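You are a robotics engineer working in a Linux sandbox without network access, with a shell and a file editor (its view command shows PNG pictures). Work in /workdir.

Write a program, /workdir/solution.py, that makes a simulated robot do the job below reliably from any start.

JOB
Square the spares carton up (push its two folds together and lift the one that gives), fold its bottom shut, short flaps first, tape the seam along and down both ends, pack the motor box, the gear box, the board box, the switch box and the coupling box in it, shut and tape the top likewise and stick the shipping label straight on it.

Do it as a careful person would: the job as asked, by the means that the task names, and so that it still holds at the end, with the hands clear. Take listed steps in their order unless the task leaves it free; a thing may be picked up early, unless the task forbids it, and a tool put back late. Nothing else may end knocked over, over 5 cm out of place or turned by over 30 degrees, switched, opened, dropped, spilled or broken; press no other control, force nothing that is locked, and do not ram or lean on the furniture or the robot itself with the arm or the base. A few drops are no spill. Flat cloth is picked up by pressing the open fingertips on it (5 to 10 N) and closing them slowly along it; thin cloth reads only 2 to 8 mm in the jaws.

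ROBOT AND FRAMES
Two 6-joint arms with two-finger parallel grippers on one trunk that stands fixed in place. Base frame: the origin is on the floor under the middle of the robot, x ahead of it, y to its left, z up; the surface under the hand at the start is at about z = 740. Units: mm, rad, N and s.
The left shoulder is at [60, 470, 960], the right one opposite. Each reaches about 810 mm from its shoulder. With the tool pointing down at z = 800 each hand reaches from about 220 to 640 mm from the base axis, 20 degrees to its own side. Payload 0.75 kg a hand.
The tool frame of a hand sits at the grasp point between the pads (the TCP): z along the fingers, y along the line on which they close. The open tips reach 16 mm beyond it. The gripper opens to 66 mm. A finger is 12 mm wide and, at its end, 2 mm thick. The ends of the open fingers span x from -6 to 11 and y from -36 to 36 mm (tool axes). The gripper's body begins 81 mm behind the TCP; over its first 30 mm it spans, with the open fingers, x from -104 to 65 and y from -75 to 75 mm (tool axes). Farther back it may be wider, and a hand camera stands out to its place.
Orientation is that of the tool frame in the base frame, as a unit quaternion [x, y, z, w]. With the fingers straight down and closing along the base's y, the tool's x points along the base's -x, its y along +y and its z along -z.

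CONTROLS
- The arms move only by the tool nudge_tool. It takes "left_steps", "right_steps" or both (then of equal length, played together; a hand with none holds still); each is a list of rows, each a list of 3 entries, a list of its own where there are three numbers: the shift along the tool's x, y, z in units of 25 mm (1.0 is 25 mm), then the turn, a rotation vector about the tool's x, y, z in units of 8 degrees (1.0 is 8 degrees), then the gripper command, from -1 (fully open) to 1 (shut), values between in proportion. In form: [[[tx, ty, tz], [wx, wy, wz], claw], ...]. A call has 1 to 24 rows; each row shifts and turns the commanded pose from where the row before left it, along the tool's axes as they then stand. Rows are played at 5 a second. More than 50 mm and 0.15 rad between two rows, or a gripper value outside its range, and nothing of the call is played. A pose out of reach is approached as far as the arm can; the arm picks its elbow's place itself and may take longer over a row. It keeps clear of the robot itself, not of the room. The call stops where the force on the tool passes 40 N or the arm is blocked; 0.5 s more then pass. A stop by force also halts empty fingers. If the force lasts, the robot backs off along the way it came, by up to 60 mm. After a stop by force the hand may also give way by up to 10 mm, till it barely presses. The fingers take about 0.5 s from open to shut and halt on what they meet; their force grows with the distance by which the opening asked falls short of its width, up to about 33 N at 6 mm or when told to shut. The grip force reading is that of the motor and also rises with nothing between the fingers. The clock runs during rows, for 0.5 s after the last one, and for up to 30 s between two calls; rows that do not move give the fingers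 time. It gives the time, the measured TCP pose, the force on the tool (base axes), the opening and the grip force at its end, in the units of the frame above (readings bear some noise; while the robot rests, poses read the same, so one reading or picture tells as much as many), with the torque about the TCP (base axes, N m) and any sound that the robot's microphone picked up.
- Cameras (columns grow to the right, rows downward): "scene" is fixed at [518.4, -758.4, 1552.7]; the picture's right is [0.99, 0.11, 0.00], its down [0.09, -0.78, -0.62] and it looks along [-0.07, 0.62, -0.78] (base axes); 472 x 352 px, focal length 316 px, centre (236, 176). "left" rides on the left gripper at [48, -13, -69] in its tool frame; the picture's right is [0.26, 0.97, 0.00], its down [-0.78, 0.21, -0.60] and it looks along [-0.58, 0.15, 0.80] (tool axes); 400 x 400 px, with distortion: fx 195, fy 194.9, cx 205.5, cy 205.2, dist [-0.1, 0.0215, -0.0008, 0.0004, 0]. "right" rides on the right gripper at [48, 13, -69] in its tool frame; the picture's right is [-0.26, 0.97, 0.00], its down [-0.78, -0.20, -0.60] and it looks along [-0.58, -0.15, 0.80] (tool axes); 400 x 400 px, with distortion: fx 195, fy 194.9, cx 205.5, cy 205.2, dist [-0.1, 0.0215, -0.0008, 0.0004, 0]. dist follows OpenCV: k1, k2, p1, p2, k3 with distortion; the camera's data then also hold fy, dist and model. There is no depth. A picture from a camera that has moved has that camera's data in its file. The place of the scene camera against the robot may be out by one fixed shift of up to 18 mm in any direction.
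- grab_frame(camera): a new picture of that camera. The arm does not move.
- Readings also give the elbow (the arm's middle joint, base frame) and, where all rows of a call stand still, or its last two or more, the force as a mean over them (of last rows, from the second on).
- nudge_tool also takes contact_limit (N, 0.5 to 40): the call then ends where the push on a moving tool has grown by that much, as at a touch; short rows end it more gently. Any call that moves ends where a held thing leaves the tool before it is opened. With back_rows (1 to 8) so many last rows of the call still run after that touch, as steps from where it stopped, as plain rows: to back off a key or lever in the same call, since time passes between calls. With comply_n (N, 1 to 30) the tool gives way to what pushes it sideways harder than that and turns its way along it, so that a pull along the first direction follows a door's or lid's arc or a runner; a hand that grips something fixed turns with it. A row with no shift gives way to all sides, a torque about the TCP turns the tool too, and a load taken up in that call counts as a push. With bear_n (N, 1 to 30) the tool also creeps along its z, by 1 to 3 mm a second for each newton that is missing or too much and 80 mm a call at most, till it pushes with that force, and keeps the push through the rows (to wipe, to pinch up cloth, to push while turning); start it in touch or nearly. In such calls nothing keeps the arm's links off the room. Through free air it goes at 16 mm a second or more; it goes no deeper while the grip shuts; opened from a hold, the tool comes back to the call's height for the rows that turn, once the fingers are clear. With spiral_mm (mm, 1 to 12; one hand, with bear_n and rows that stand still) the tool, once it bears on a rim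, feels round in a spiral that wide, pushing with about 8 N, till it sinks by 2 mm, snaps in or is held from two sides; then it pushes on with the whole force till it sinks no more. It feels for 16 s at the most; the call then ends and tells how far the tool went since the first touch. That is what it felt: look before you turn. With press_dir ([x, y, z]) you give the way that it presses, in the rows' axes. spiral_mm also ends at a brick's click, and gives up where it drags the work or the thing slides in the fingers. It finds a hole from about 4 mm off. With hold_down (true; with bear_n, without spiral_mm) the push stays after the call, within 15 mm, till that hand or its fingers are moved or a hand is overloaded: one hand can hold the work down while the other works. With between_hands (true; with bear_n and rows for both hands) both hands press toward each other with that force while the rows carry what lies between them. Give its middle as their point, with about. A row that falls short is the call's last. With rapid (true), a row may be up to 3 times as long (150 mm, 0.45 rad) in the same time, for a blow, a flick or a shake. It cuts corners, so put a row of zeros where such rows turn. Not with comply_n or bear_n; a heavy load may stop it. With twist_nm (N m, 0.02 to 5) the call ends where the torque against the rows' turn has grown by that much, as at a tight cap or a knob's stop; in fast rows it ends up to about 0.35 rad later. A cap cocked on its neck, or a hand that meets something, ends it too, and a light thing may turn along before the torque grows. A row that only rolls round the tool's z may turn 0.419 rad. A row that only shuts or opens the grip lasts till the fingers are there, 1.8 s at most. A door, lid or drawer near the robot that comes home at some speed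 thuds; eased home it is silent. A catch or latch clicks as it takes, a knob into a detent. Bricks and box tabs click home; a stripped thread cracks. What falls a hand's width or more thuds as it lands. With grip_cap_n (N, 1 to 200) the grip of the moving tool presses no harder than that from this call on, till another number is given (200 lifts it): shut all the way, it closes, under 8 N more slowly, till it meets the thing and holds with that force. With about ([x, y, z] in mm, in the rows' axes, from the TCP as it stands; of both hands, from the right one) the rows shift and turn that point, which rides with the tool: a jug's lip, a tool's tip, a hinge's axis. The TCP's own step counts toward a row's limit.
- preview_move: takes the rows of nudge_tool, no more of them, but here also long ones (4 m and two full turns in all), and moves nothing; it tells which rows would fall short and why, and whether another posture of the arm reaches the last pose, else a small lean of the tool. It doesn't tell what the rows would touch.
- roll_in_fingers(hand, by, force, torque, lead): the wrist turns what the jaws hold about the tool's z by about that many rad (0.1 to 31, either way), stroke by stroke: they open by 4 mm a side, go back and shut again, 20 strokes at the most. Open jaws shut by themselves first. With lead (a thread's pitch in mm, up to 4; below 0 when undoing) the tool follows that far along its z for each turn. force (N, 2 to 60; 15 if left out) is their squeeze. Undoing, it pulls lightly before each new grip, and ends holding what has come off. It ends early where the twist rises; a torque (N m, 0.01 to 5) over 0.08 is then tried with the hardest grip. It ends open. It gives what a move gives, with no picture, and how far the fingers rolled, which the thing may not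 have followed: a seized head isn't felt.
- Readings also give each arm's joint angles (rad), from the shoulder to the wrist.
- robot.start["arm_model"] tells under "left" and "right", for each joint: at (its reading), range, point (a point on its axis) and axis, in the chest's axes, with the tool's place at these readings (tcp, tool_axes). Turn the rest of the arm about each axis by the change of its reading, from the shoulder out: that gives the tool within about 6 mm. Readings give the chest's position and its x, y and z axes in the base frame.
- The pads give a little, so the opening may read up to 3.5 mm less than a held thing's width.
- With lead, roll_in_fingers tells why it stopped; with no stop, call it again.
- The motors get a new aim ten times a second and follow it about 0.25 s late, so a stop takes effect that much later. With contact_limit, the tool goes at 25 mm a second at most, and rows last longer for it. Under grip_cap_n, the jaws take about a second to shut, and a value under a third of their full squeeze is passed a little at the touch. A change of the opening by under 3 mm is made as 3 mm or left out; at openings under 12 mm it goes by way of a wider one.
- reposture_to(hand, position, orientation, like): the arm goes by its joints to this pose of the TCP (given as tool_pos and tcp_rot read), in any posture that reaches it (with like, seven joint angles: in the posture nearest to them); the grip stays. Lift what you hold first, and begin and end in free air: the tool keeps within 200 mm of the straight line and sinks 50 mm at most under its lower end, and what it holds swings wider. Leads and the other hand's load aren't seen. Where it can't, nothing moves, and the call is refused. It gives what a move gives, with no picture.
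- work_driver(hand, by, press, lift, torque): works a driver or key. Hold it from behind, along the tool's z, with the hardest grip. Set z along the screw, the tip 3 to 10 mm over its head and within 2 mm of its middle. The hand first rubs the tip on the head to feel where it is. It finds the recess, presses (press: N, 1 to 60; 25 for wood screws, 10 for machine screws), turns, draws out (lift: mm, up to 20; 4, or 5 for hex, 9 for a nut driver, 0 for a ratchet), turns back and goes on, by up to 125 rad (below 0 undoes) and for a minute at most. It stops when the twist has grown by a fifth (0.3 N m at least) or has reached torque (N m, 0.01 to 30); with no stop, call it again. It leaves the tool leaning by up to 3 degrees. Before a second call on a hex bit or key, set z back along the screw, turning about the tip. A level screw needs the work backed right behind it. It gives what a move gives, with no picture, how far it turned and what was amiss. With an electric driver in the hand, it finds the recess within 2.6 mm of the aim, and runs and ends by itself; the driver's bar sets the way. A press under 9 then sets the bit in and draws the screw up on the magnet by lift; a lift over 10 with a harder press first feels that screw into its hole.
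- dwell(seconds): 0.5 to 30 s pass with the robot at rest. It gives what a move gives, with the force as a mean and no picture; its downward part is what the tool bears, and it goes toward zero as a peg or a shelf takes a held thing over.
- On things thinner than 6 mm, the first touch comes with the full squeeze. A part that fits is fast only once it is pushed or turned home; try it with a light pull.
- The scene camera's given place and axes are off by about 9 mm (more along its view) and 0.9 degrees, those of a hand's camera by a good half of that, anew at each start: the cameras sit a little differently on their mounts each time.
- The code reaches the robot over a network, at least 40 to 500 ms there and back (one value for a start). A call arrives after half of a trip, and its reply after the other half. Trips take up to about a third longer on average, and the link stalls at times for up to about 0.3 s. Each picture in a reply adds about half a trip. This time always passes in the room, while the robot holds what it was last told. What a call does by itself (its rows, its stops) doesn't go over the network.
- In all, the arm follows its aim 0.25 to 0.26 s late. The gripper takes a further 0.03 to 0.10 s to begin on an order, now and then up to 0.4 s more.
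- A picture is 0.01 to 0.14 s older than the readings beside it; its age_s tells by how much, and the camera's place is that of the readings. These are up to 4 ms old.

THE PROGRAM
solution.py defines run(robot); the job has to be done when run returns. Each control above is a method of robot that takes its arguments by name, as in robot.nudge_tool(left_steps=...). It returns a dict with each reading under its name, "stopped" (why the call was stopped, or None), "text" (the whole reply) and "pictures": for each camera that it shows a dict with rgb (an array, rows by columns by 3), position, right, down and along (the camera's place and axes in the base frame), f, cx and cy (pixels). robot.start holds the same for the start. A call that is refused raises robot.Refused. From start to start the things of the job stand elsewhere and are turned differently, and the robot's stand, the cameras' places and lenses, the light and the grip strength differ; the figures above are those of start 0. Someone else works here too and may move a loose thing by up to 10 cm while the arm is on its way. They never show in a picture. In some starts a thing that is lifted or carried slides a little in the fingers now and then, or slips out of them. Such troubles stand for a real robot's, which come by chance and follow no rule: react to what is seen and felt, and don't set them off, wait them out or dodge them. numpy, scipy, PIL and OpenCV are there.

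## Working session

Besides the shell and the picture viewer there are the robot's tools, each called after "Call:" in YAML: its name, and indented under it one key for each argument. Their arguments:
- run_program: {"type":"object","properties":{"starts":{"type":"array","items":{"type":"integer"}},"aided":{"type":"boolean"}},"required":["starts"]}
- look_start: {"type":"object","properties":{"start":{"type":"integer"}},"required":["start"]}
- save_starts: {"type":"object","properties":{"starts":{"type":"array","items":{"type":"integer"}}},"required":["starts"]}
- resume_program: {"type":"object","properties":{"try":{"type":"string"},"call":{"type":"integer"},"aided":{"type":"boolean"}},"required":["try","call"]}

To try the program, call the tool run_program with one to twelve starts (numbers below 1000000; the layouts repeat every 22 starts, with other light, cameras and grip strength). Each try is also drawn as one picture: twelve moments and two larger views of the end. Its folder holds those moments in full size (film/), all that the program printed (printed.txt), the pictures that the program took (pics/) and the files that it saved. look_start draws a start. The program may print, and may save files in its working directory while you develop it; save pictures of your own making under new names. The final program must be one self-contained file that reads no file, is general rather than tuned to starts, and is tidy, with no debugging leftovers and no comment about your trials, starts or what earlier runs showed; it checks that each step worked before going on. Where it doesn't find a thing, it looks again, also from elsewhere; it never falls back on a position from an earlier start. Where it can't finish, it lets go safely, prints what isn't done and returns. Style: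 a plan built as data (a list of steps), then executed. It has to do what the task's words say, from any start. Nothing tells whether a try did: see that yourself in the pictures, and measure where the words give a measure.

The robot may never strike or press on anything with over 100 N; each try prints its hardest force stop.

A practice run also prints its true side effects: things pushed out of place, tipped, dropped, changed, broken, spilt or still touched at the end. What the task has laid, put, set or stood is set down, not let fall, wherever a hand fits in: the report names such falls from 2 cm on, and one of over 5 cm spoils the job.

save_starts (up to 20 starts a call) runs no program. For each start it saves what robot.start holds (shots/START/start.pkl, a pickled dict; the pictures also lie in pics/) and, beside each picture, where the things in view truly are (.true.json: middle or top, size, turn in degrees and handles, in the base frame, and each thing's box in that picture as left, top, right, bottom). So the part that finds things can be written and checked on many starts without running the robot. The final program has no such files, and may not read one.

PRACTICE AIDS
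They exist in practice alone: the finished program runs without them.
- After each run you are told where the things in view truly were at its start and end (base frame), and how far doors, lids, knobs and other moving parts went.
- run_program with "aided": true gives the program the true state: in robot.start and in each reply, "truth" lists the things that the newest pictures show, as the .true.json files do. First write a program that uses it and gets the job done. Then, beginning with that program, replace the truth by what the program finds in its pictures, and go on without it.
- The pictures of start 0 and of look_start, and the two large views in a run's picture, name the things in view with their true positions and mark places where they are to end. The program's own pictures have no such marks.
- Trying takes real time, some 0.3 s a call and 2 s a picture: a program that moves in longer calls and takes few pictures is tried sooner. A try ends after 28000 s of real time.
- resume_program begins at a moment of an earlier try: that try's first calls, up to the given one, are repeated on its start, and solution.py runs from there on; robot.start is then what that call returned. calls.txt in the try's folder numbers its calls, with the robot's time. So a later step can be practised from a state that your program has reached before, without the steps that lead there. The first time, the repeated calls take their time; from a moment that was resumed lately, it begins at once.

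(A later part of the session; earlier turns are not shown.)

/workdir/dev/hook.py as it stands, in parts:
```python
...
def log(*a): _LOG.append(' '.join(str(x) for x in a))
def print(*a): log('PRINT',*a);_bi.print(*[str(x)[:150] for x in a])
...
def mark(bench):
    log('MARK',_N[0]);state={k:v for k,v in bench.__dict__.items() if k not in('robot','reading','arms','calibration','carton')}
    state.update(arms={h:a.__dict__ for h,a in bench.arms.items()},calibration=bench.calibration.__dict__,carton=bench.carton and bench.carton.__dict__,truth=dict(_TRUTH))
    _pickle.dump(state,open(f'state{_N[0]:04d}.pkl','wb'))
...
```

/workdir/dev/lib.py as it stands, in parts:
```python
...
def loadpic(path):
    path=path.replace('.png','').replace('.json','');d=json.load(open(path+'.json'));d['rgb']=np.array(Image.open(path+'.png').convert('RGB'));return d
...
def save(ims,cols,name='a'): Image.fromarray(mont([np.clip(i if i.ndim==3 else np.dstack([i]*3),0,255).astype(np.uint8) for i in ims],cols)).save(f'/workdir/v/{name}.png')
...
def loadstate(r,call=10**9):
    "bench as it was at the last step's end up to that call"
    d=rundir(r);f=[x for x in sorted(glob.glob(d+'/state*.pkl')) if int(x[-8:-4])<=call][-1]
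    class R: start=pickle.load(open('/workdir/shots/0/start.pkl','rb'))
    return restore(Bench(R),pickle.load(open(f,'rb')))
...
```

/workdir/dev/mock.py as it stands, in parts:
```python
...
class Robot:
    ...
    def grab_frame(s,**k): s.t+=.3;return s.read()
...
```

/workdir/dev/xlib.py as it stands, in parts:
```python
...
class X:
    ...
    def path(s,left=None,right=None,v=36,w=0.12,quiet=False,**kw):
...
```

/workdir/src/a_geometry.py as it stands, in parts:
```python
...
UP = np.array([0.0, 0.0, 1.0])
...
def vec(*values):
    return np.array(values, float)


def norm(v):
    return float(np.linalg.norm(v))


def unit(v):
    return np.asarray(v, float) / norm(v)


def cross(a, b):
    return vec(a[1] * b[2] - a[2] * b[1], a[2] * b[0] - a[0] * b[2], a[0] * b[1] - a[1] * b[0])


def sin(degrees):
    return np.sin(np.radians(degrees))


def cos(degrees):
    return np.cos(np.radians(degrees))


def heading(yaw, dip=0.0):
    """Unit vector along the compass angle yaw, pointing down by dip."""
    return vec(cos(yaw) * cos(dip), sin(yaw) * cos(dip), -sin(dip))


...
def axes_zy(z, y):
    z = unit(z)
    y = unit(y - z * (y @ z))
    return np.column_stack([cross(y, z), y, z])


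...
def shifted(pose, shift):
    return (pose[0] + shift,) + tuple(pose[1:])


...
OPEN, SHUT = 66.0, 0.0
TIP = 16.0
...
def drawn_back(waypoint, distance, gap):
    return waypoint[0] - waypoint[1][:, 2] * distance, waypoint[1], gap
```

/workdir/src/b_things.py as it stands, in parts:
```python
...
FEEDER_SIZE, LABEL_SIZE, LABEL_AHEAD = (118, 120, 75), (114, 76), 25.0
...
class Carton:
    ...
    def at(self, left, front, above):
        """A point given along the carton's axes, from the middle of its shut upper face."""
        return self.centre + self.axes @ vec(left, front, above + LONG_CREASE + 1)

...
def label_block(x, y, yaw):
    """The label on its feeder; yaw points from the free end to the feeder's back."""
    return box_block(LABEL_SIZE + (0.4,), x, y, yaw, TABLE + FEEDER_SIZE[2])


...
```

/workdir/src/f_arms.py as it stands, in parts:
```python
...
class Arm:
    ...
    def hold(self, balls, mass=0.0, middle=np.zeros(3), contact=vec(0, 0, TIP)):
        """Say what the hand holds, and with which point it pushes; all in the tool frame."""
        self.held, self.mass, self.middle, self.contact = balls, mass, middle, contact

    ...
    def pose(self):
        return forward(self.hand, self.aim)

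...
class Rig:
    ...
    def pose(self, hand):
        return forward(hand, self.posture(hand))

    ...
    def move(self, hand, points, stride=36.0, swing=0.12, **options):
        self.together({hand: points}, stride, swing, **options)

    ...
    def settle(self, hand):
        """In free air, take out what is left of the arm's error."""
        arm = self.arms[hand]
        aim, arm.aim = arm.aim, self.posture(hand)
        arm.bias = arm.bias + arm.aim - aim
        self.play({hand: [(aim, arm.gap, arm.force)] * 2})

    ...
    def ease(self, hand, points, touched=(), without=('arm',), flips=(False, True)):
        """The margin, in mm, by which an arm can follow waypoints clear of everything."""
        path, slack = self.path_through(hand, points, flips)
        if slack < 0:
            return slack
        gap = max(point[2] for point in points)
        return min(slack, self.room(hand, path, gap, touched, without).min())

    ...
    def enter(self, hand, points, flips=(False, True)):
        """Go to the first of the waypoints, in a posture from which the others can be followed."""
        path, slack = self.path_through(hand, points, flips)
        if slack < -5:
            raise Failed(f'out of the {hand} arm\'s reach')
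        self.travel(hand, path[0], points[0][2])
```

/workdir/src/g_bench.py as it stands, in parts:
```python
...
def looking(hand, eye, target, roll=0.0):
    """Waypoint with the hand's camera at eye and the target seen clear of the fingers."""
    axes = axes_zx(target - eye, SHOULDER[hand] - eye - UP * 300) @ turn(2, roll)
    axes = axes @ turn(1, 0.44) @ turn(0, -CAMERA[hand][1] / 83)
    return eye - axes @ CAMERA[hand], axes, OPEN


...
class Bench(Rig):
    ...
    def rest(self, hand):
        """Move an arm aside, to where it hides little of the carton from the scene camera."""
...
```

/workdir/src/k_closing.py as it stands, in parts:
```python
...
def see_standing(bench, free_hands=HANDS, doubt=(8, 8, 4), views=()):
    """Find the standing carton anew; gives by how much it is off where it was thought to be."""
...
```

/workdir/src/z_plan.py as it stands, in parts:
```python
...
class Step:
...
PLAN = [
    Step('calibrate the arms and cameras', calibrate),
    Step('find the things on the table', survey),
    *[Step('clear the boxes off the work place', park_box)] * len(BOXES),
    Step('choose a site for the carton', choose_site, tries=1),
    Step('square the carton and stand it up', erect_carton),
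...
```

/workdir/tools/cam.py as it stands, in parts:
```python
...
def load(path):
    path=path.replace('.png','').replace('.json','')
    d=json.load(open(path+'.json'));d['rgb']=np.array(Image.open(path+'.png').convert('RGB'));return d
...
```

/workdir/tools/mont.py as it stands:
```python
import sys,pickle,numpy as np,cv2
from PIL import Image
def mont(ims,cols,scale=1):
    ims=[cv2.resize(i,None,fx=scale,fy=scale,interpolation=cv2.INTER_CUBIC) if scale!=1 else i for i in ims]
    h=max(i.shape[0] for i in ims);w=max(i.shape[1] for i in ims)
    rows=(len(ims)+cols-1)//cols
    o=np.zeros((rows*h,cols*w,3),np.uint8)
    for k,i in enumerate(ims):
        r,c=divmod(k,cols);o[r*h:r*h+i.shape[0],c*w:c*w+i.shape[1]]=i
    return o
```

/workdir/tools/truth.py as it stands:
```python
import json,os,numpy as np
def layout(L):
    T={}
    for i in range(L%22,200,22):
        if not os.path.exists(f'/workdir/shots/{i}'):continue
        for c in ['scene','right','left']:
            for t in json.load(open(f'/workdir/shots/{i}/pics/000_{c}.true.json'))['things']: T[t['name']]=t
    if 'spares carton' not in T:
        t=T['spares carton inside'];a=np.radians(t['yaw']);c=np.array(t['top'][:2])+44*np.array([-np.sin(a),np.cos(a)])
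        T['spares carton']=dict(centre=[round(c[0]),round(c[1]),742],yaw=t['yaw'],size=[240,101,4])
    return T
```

```bash
cd /workdir; python - <<'E'
import sys;sys.path.insert(0,'tools')
from truth import layout
for L in range(22):
    l=layout(L);print(L,l['shipping label']['centre'][:2],l['shipping label']['yaw']+90,'carton',l['spares carton']['centre'][:2],end=' | ' if L%2==0 else '\n')
E
ls v | head -50 | tr '\n' ' '; ls pics | head; python - <<'E'
import sys;sys.path.insert(0,'/workdir/dev')
from lib import *
import glob
out=[]
for d in sorted(glob.glob('/workdir/runs/0[6-9]*'))+sorted(glob.glob('/workdir/shots/*')):
    for f in glob.glob(d+'/pics/*.json'):
        if 'true' in f: continue
        j=json.load(open(f))
        p=vec(*j['position']);a=vec(*j['along']);t=vec(848,-249,873)
        if 'start0' in d and unit(t-p)@a>0.9: out.append((norm(t-p),f))
print(sorted(out)[:5])
E
```

```text
0 [557.0, 162.0] 15.0 carton [420.0, -255.0] | 1 [645.0, 175.0] 0.0 carton [490.0, -125.0]
2 [656.0, 139.0] -9.0 carton [418.0, -255.0] | 3 [636.0, 68.0] -1.0 carton [459.0, -259.0]
4 [674.0, 164.0] -22.0 carton [423.0, -209.0] | 5 [633.0, 84.0] -18.0 carton [447.0, -242.0]
6 [585.0, 58.0] 14.0 carton [366.0, -274.0] | 7 [686.0, 143.0] 3.0 carton [500.0, -209.0]
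8 [645.0, 125.0] 0.0 carton [490.0, -175.0] | 9 [704.0, 175.0] -12.0 carton [455.0, -124.0]
10 [652.0, -105.0] -6.0 carton [441.0, -346.0] | 11 [632.0, 85.0] -8.0 carton [445.0, -220.0]
12 [542.0, -45.0] 12.0 carton [479.0, -377.0] | 13 [582.0, 36.0] 4.0 carton [426.0, -266.0]
14 [599.0, 60.0] -13.0 carton [414.0, -289.0] | 15 [608.0, 135.0] 22.0 carton [361.0, -123.0]
16 [696.0, 148.0] -1.0 carton [503.0, -168.0] | 17 [647.0, -68.0] 10.0 carton [452.0, -308.0]
18 [596.0, 127.0] 0.0 carton [447.0, -268.0] | 19 [590.0, 90.0] 16.0 carton [345.0, -236.0]
20 [646.0, 80.0] -14.0 carton [383.0, -243.0] | 21 [637.0, -68.0] 17.0 carton [520.0, -334.0]
a.png b.png c.png out.png pnp.pkl pnp2.pkl [(467.13168378948563, '/workdir/runs/093_start0/pics/310_right.json'), (484.3298979001813, '/workdir/runs/093_start0/pics/328_right.json'), (489.3139482990445, '/workdir/runs/077_start0/pics/275_left.json'), (489.52782351976686, '/workdir/runs/080_start0/pics/294_left.json'), (490.28886383437265, '/workdir/runs/081_start0/pics/297_left.json')]
```

```bash
cd /workdir; python - <<'E'
import sys;sys.path.insert(0,'/workdir/dev')
from lib import *
import glob
from truth import layout
out=[];lab=[]
for d in sorted(glob.glob('/workdir/runs/0[6-9]*_start*')):
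    s=int(d.split('start')[-1]);t=vec(*layout(s%22)['shipping label']['centre'])
    for f in glob.glob(d+'/pics/*.json'):
        if 'true' in f: continue
        j=json.load(open(f));p=vec(*j['position']);a=vec(*j['along'])
        if unit(t-p)@a>0.85: lab.append((norm(t-p)/j['f'],f,t))
lab.sort(key=lambda x:x[0]);print([(round(a,2),f[14:]) for a,f,t in lab[:8]])
ims=[]
seen=set()
for a,f,t in lab:
    k=f.split('/')[3].split('_')[1]
    if k in seen: continue
    seen.add(k);j=loadpic(f);ax=np.column_stack([j['right'],j['down'],j['along']]);l=(t-vec(*j['position']))@ax;c=(vec(j['cx'],j['cy'])+j['f']*l[:2]/l[2]).astype(int)
    im=np.pad(j['rgb'],((80,80),(80,80),(0,0)))[c[1]+10:c[1]+150,c[0]+10:c[0]+150];ims.append(cv2.resize(im,None,fx=3,fy=3,interpolation=cv2.INTER_CUBIC))
    if len(ims)==6: break
save(ims,3)
E
```

```text
[(0.99, '066_start21/pics/122_right.json'), (0.99, '066_start21/pics/116_right.json'), (1.01, '066_start21/pics/110_right.json'), (1.08, '066_start0/pics/111_right.json'), (1.09, '064_start0/pics/115_right.json'), (1.1, '064_start0/pics/124_right.json'), (1.38, '064_start0/pics/052_left.json'), (1.39, '066_start0/pics/052_left.json')]
```

View /workdir/v/a.png

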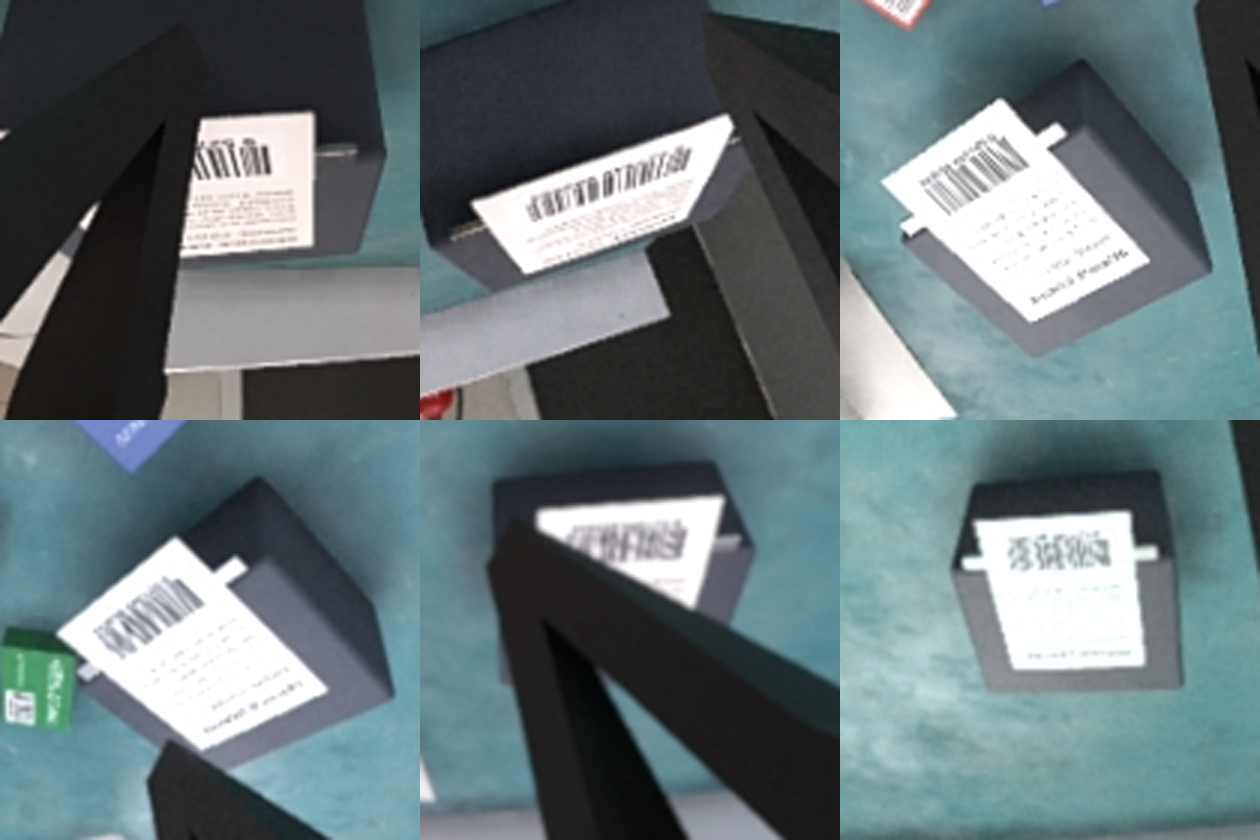

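```bash
cd /workdir; python - <<'E'
import sys;sys.path.insert(0,'/workdir/dev')
from lib import *
import glob
from truth import layout
lab=[]
for d in sorted(glob.glob('/workdir/runs/0[6-9]*_start*'))+sorted(glob.glob('/workdir/shots/*')):
    s=int(d.split('start')[-1].split('/')[-1]);L=layout(s%22)
    if 'leaflet' not in L: continue
    t=vec(*L['leaflet']['centre'])
    for f in glob.glob(d+'/pics/*.json')+glob.glob(d+'/*.json'):
        if 'true' in f: continue
        j=json.load(open(f));p=vec(*j['position']);a=vec(*j['along'])
        n=heading(L['leaflet']['yaw']-90,-25)
        if unit(t-p)@a>0.8: lab.append((norm(t-p)/j['f']/max(.05,unit(p-t)@n),f,t))
lab.sort(key=lambda x:x[0]);print([(round(a,2),f[9:]) for a,f,t in lab[:6]])
ims=[]
for a,f,t in lab[:2]:
    j=loadpic(f);ax=np.column_stack([j['right'],j['down'],j['along']]);l=(t-vec(*j['position']))@ax;c=(vec(j['cx'],j['cy'])+j['f']*l[:2]/l[2]).astype(int)
    im=np.pad(j['rgb'],((140,140),(140,140),(0,0)))[c[1]+30:c[1]+250,c[0]+30:c[0]+250];ims.append(cv2.resize(im,None,fx=3,fy=3,interpolation=cv2.INTER_CUBIC))
save(ims,2)
E
```

```text
Traceback (most recent call last):
  File "<stdin>", line 12, in <module>
TypeError: list indices must be integers or slices, not str
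```

View /workdir/v/a.png

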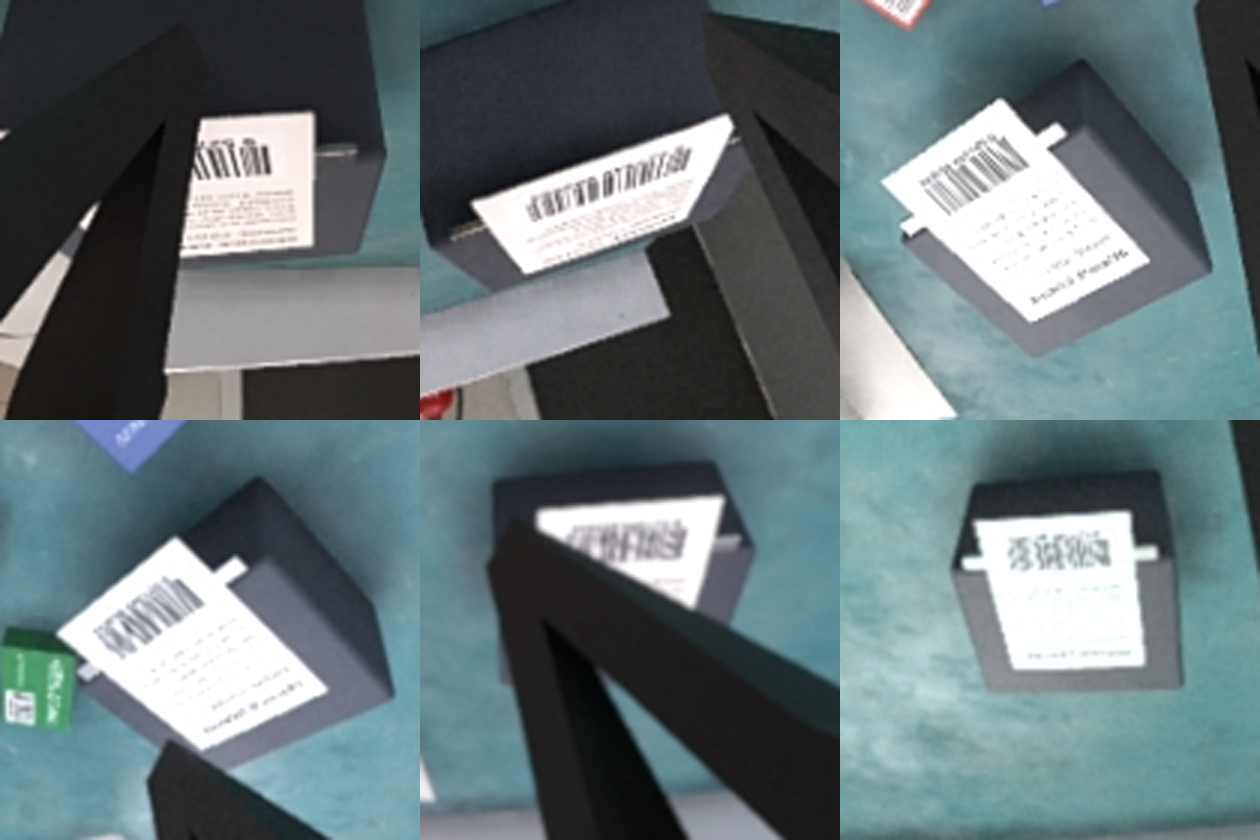

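```bash
cd /workdir; python - <<'E'
import sys;sys.path.insert(0,'/workdir/dev')
from lib import *
import glob
from truth import layout
lab=[]
for d in sorted(glob.glob('/workdir/runs/0[6-9]*_start*'))+sorted(glob.glob('/workdir/shots/*')):
    s=int(d.split('start')[-1].split('/')[-1]);L=layout(s%22)
    if 'leaflet' not in L: continue
    t=vec(*L['leaflet']['centre'])
    for f in glob.glob(d+'/pics/*.json')+glob.glob(d+'/*.json'):
        if 'true' in f: continue
        j=json.load(open(f))
        if not isinstance(j,dict) or 'position' not in j: continue
        p=vec(*j['position']);a=vec(*j['along'])
        n=heading(L['leaflet']['yaw']-90,-25)
        if unit(t-p)@a>0.8: lab.append((norm(t-p)/j['f']/max(.05,unit(p-t)@n),f,t))
lab.sort(key=lambda x:x[0]);print([(round(a,2),f[9:]) for a,f,t in lab[:6]])
ims=[]
for a,f,t in lab[:2]:
    j=loadpic(f);ax=np.column_stack([j['right'],j['down'],j['along']]);l=(t-vec(*j['position']))@ax;c=(vec(j['cx'],j['cy'])+j['f']*l[:2]/l[2]).astype(int)
    im=np.pad(j['rgb'],((140,140),(140,140),(0,0)))[c[1]+30:c[1]+250,c[0]+30:c[0]+250];ims.append(cv2.resize(im,None,fx=3,fy=3,interpolation=cv2.INTER_CUBIC))
save(ims,2)
E
```

```text
[(np.float64(2.43), 'runs/063_start10/pics/000_right.json'), (np.float64(2.43), 'runs/064_start10/pics/000_right.json'), (np.float64(2.43), 'runs/065_start10/pics/000_right.json'), (np.float64(2.43), 'runs/066_start10/pics/000_right.json'), (np.float64(2.43), 'shots/10/pics/000_right.json'), (np.float64(2.58), 'shots/32/pics/000_scene.json')]
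```

View /workdir/v/a.png

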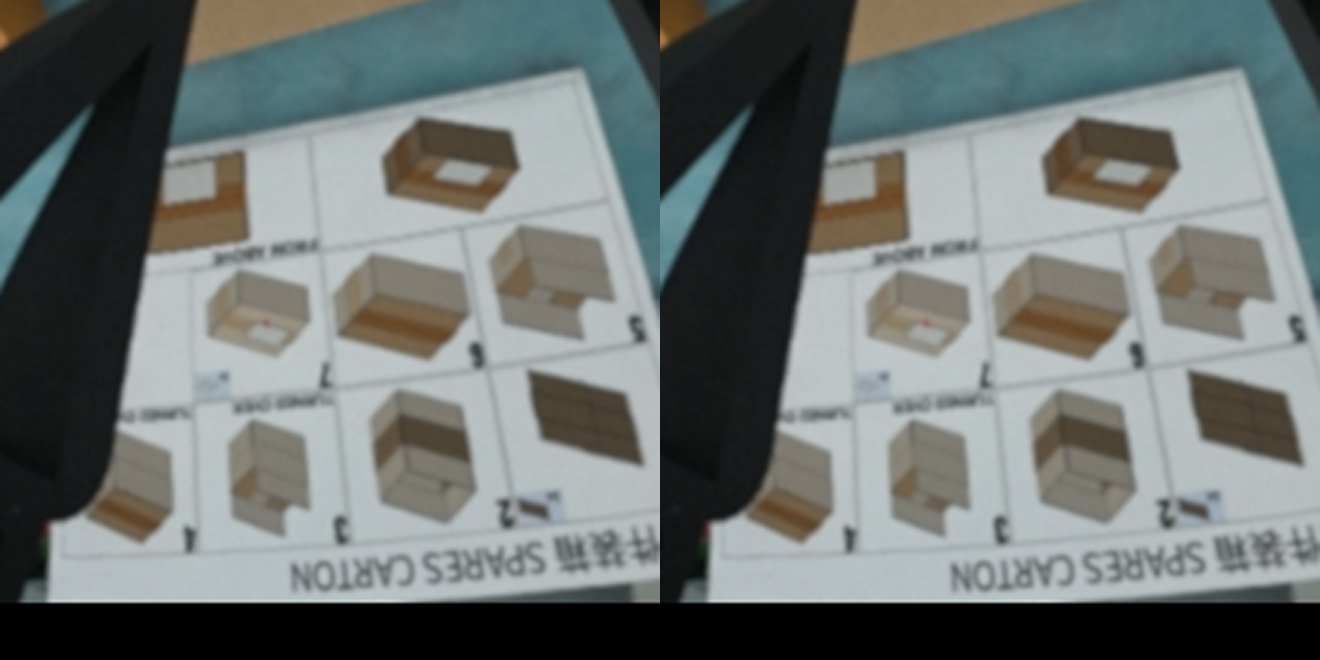

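```bash
cd /workdir; cat > src/o_label.py <<'E'


# --------------------------------------------------------- steps: the label

PINCHED = 15.0


def label_grip(point, yaw, pitch, lean, roll, gap=SHUT):
    """Waypoint with the fingertips at a point of the label, which runs on along yaw and pitch."""
    onward, side = heading(yaw, pitch), heading(yaw + 90)
    axes = axes_zy(onward * cos(lean) + side * sin(lean), cross(onward, side) * roll)
    return point - axes[:, 2] * TIP, axes, gap


def peeling_way(label, pitch, lean, roll):
    """Waypoints to the label's free end, and from there up till it is off the feeder."""
    onward = heading(label[2])
    point = label_block(*label)[0] - onward * (LABEL_SIZE[0] / 2 - PINCHED) + UP * 4 * sin(pitch)
    grip = label_grip(point, label[2], pitch, lean, roll, 34)
    return [shifted(drawn_back(grip, 45, 34), UP * 30), drawn_back(grip, 25, 34), grip] + [
        label_grip(point + onward * ahead + UP * above, label[2], steep, lean, roll)
        for ahead, above, steep in ((0, 12, max(pitch, 30)), (10, 45, 45), (25, 85, 45), (25, 140, 45))]
E
cat > dev/x12.py <<'E'
def back_off(b): pass
def ls(b,cams=('right',)):
    for c in cams:
        x=b.robot.grab_frame(camera=c);T={t['name']:t for t in x['truth']}
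        log('    snap',_N[0],c,{k:v for k,v in T.get('shipping label',{}).items() if k not in('name','box')},T.get('label feeder',{}).get('centre'),'tip',(b.pose('left')[0]+b.pose('left')[1][:,2]*16))
def t(b):
    b.rest('right');see_standing(b);c=b.carton
    roll=max((1,-1),key=lambda r:b.ease('left',peeling_way(b.label,25,0,r),['feeder']))
    w=peeling_way(b.label,25,0,roll);log('roll',roll,b.label,b.ease('left',w,['feeder']))
    b.enter('left',w);b.settle('left');ls(b,('left','scene'))
    b.move('left',w[1:3],8);b.settle('left');ls(b,('left','scene'));b.grip('left',SHUT);ls(b,('left','scene'))
    for p in w[3:]: b.move('left',[p],6,.06);ls(b,('scene',))
    ls(b,('left',))
    def lay(u,h,pitch,gap=SHUT): return label_grip(c.at(u,41,h),c.yaw+180,pitch,0,roll,gap)
    pts=[lay(-57+99*cos(a),3+99*sin(a),p) for a,p in((60,45),(50,45),(40,42),(30,38),(20,34),(10,32),(0,32))]
    b.arms['left'].hold(np.array([[0,0,50,40],[0,0,90,40.]]))
    b.enter('left',[lay(-10,150,45)]+pts)
    e=looking('right',c.at(-150,190,70),c.at(0,41,30));log('ease',b.ease('right',[e]))
    b.enter('right',[e]);ls(b,('right','left'))
    for p in [lay(-10,110,45)]+pts: b.move('left',[p],6,.06);ls(b)
    mark(b)
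    b.move('left',[lay(42,12,32,20)]*2,6);ls(b)
    b.move('left',[lay(62,20,32,20)],6);ls(b)
    b.move('left',[lay(92,40,32,20)],6);ls(b,('right','left','scene'))
PLAN[:]=[Step('t',t,tries=1)]
E
cat > /tmp/t54.py <<'E'
import sys;sys.path.insert(0,'/workdir/dev')
from lib import *
b=loadstate('093',358);c=b.carton
for r in(1,-1):
  for f in(False,True):
    def lay(u,h,pitch,gap=SHUT): return label_grip(c.at(u,41,h),c.yaw+180,pitch,0,r,gap)
    pts=[lay(-10,150,45)]+[lay(-57+99*cos(a),3+99*sin(a),p) for a,p in((60,45),(50,45),(40,42),(30,38),(20,34),(10,32),(0,32))]
    print(r,f,b.ease('left',peeling_way(b.label,25,0,r),['feeder'],flips=(f,)),b.ease('left',pts,['carton'],flips=(f,)))
for eye in((-150,190,70),(-100,200,100),(-170,170,90),(-200,120,100)):
    print(eye,b.ease('right',[looking('right',c.at(*eye),c.at(0,41,30))]))
E
python /tmp/t54.py
```

```text
1 False 50.01323646990875 -100.17166768466643
1 True -1082.8915031374684 -100.17166768466643
-1 False -1082.8915031374684 -100.17166768466643
-1 True 50.01323646990875 -100.17166768466643
(-150, 190, 70) 32.71471780230778
(-100, 200, 100) 52.81268109272811
(-170, 170, 90) 39.031751069363644
(-200, 120, 100) 5.066273080969502
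```

```bash
cd /workdir && ls && wc -l src/* && ls dev tools && ls runs | tail -8
```

```text
dev
pics
runs
shots
solution.py
src
start0
tools
v
   301 src/a_geometry.py
   155 src/b_things.py
   225 src/c_vision.py
   133 src/d_calibration.py
   160 src/e_survey.py
   268 src/f_arms.py
   121 src/g_bench.py
    90 src/h_prepare.py
   188 src/i_boxes.py
   205 src/j_erect.py
   184 src/k_closing.py
   196 src/l_taping.py
    60 src/m_flip.py
    48 src/n_packing.py
    22 src/o_label.py
    43 src/y_site.py
    67 src/z_plan.py
  2466 total
dev:
b.py
cl.py
e1.py
e10.py
e11.py
e12.py
e13.py
e14.py
e15.py
e16.py
e17.py
e18.py
e19.py
e2.py
e20.py
e21.py
e22.py
e23.py
e24.py
e25.py
e26.py
e27.py
e28.py
e29.py
e3.py
e30.py
e31.py
e32.py
e33.py
e4.py
e40.py
e5.py
e6.py
e7.py
e8.py
e9.py
geo.py
gunlib.py
hook.py
lib.py
mk.py
mock.py
p
stand.py
starts.json
x1.py
x10.py
x11.py
x12.py
x2.py
x3.py
x4.py
x5.py
x6.py
x7.py
x8.py
x9.py
xlib.py

tools:
cam.py
e.py
jerr.py
jerr2.py
jfit.py
k.py
kfit.py
kfit2.py
kfit3.py
m.py
mont.py
plot.py
pnp.py
pnp2.py
top.py
truth.py
v.py
z.py
091_start0
092_start0
093_start0
094_start0
095_start0
096_start0
097_start0
098_start0
```

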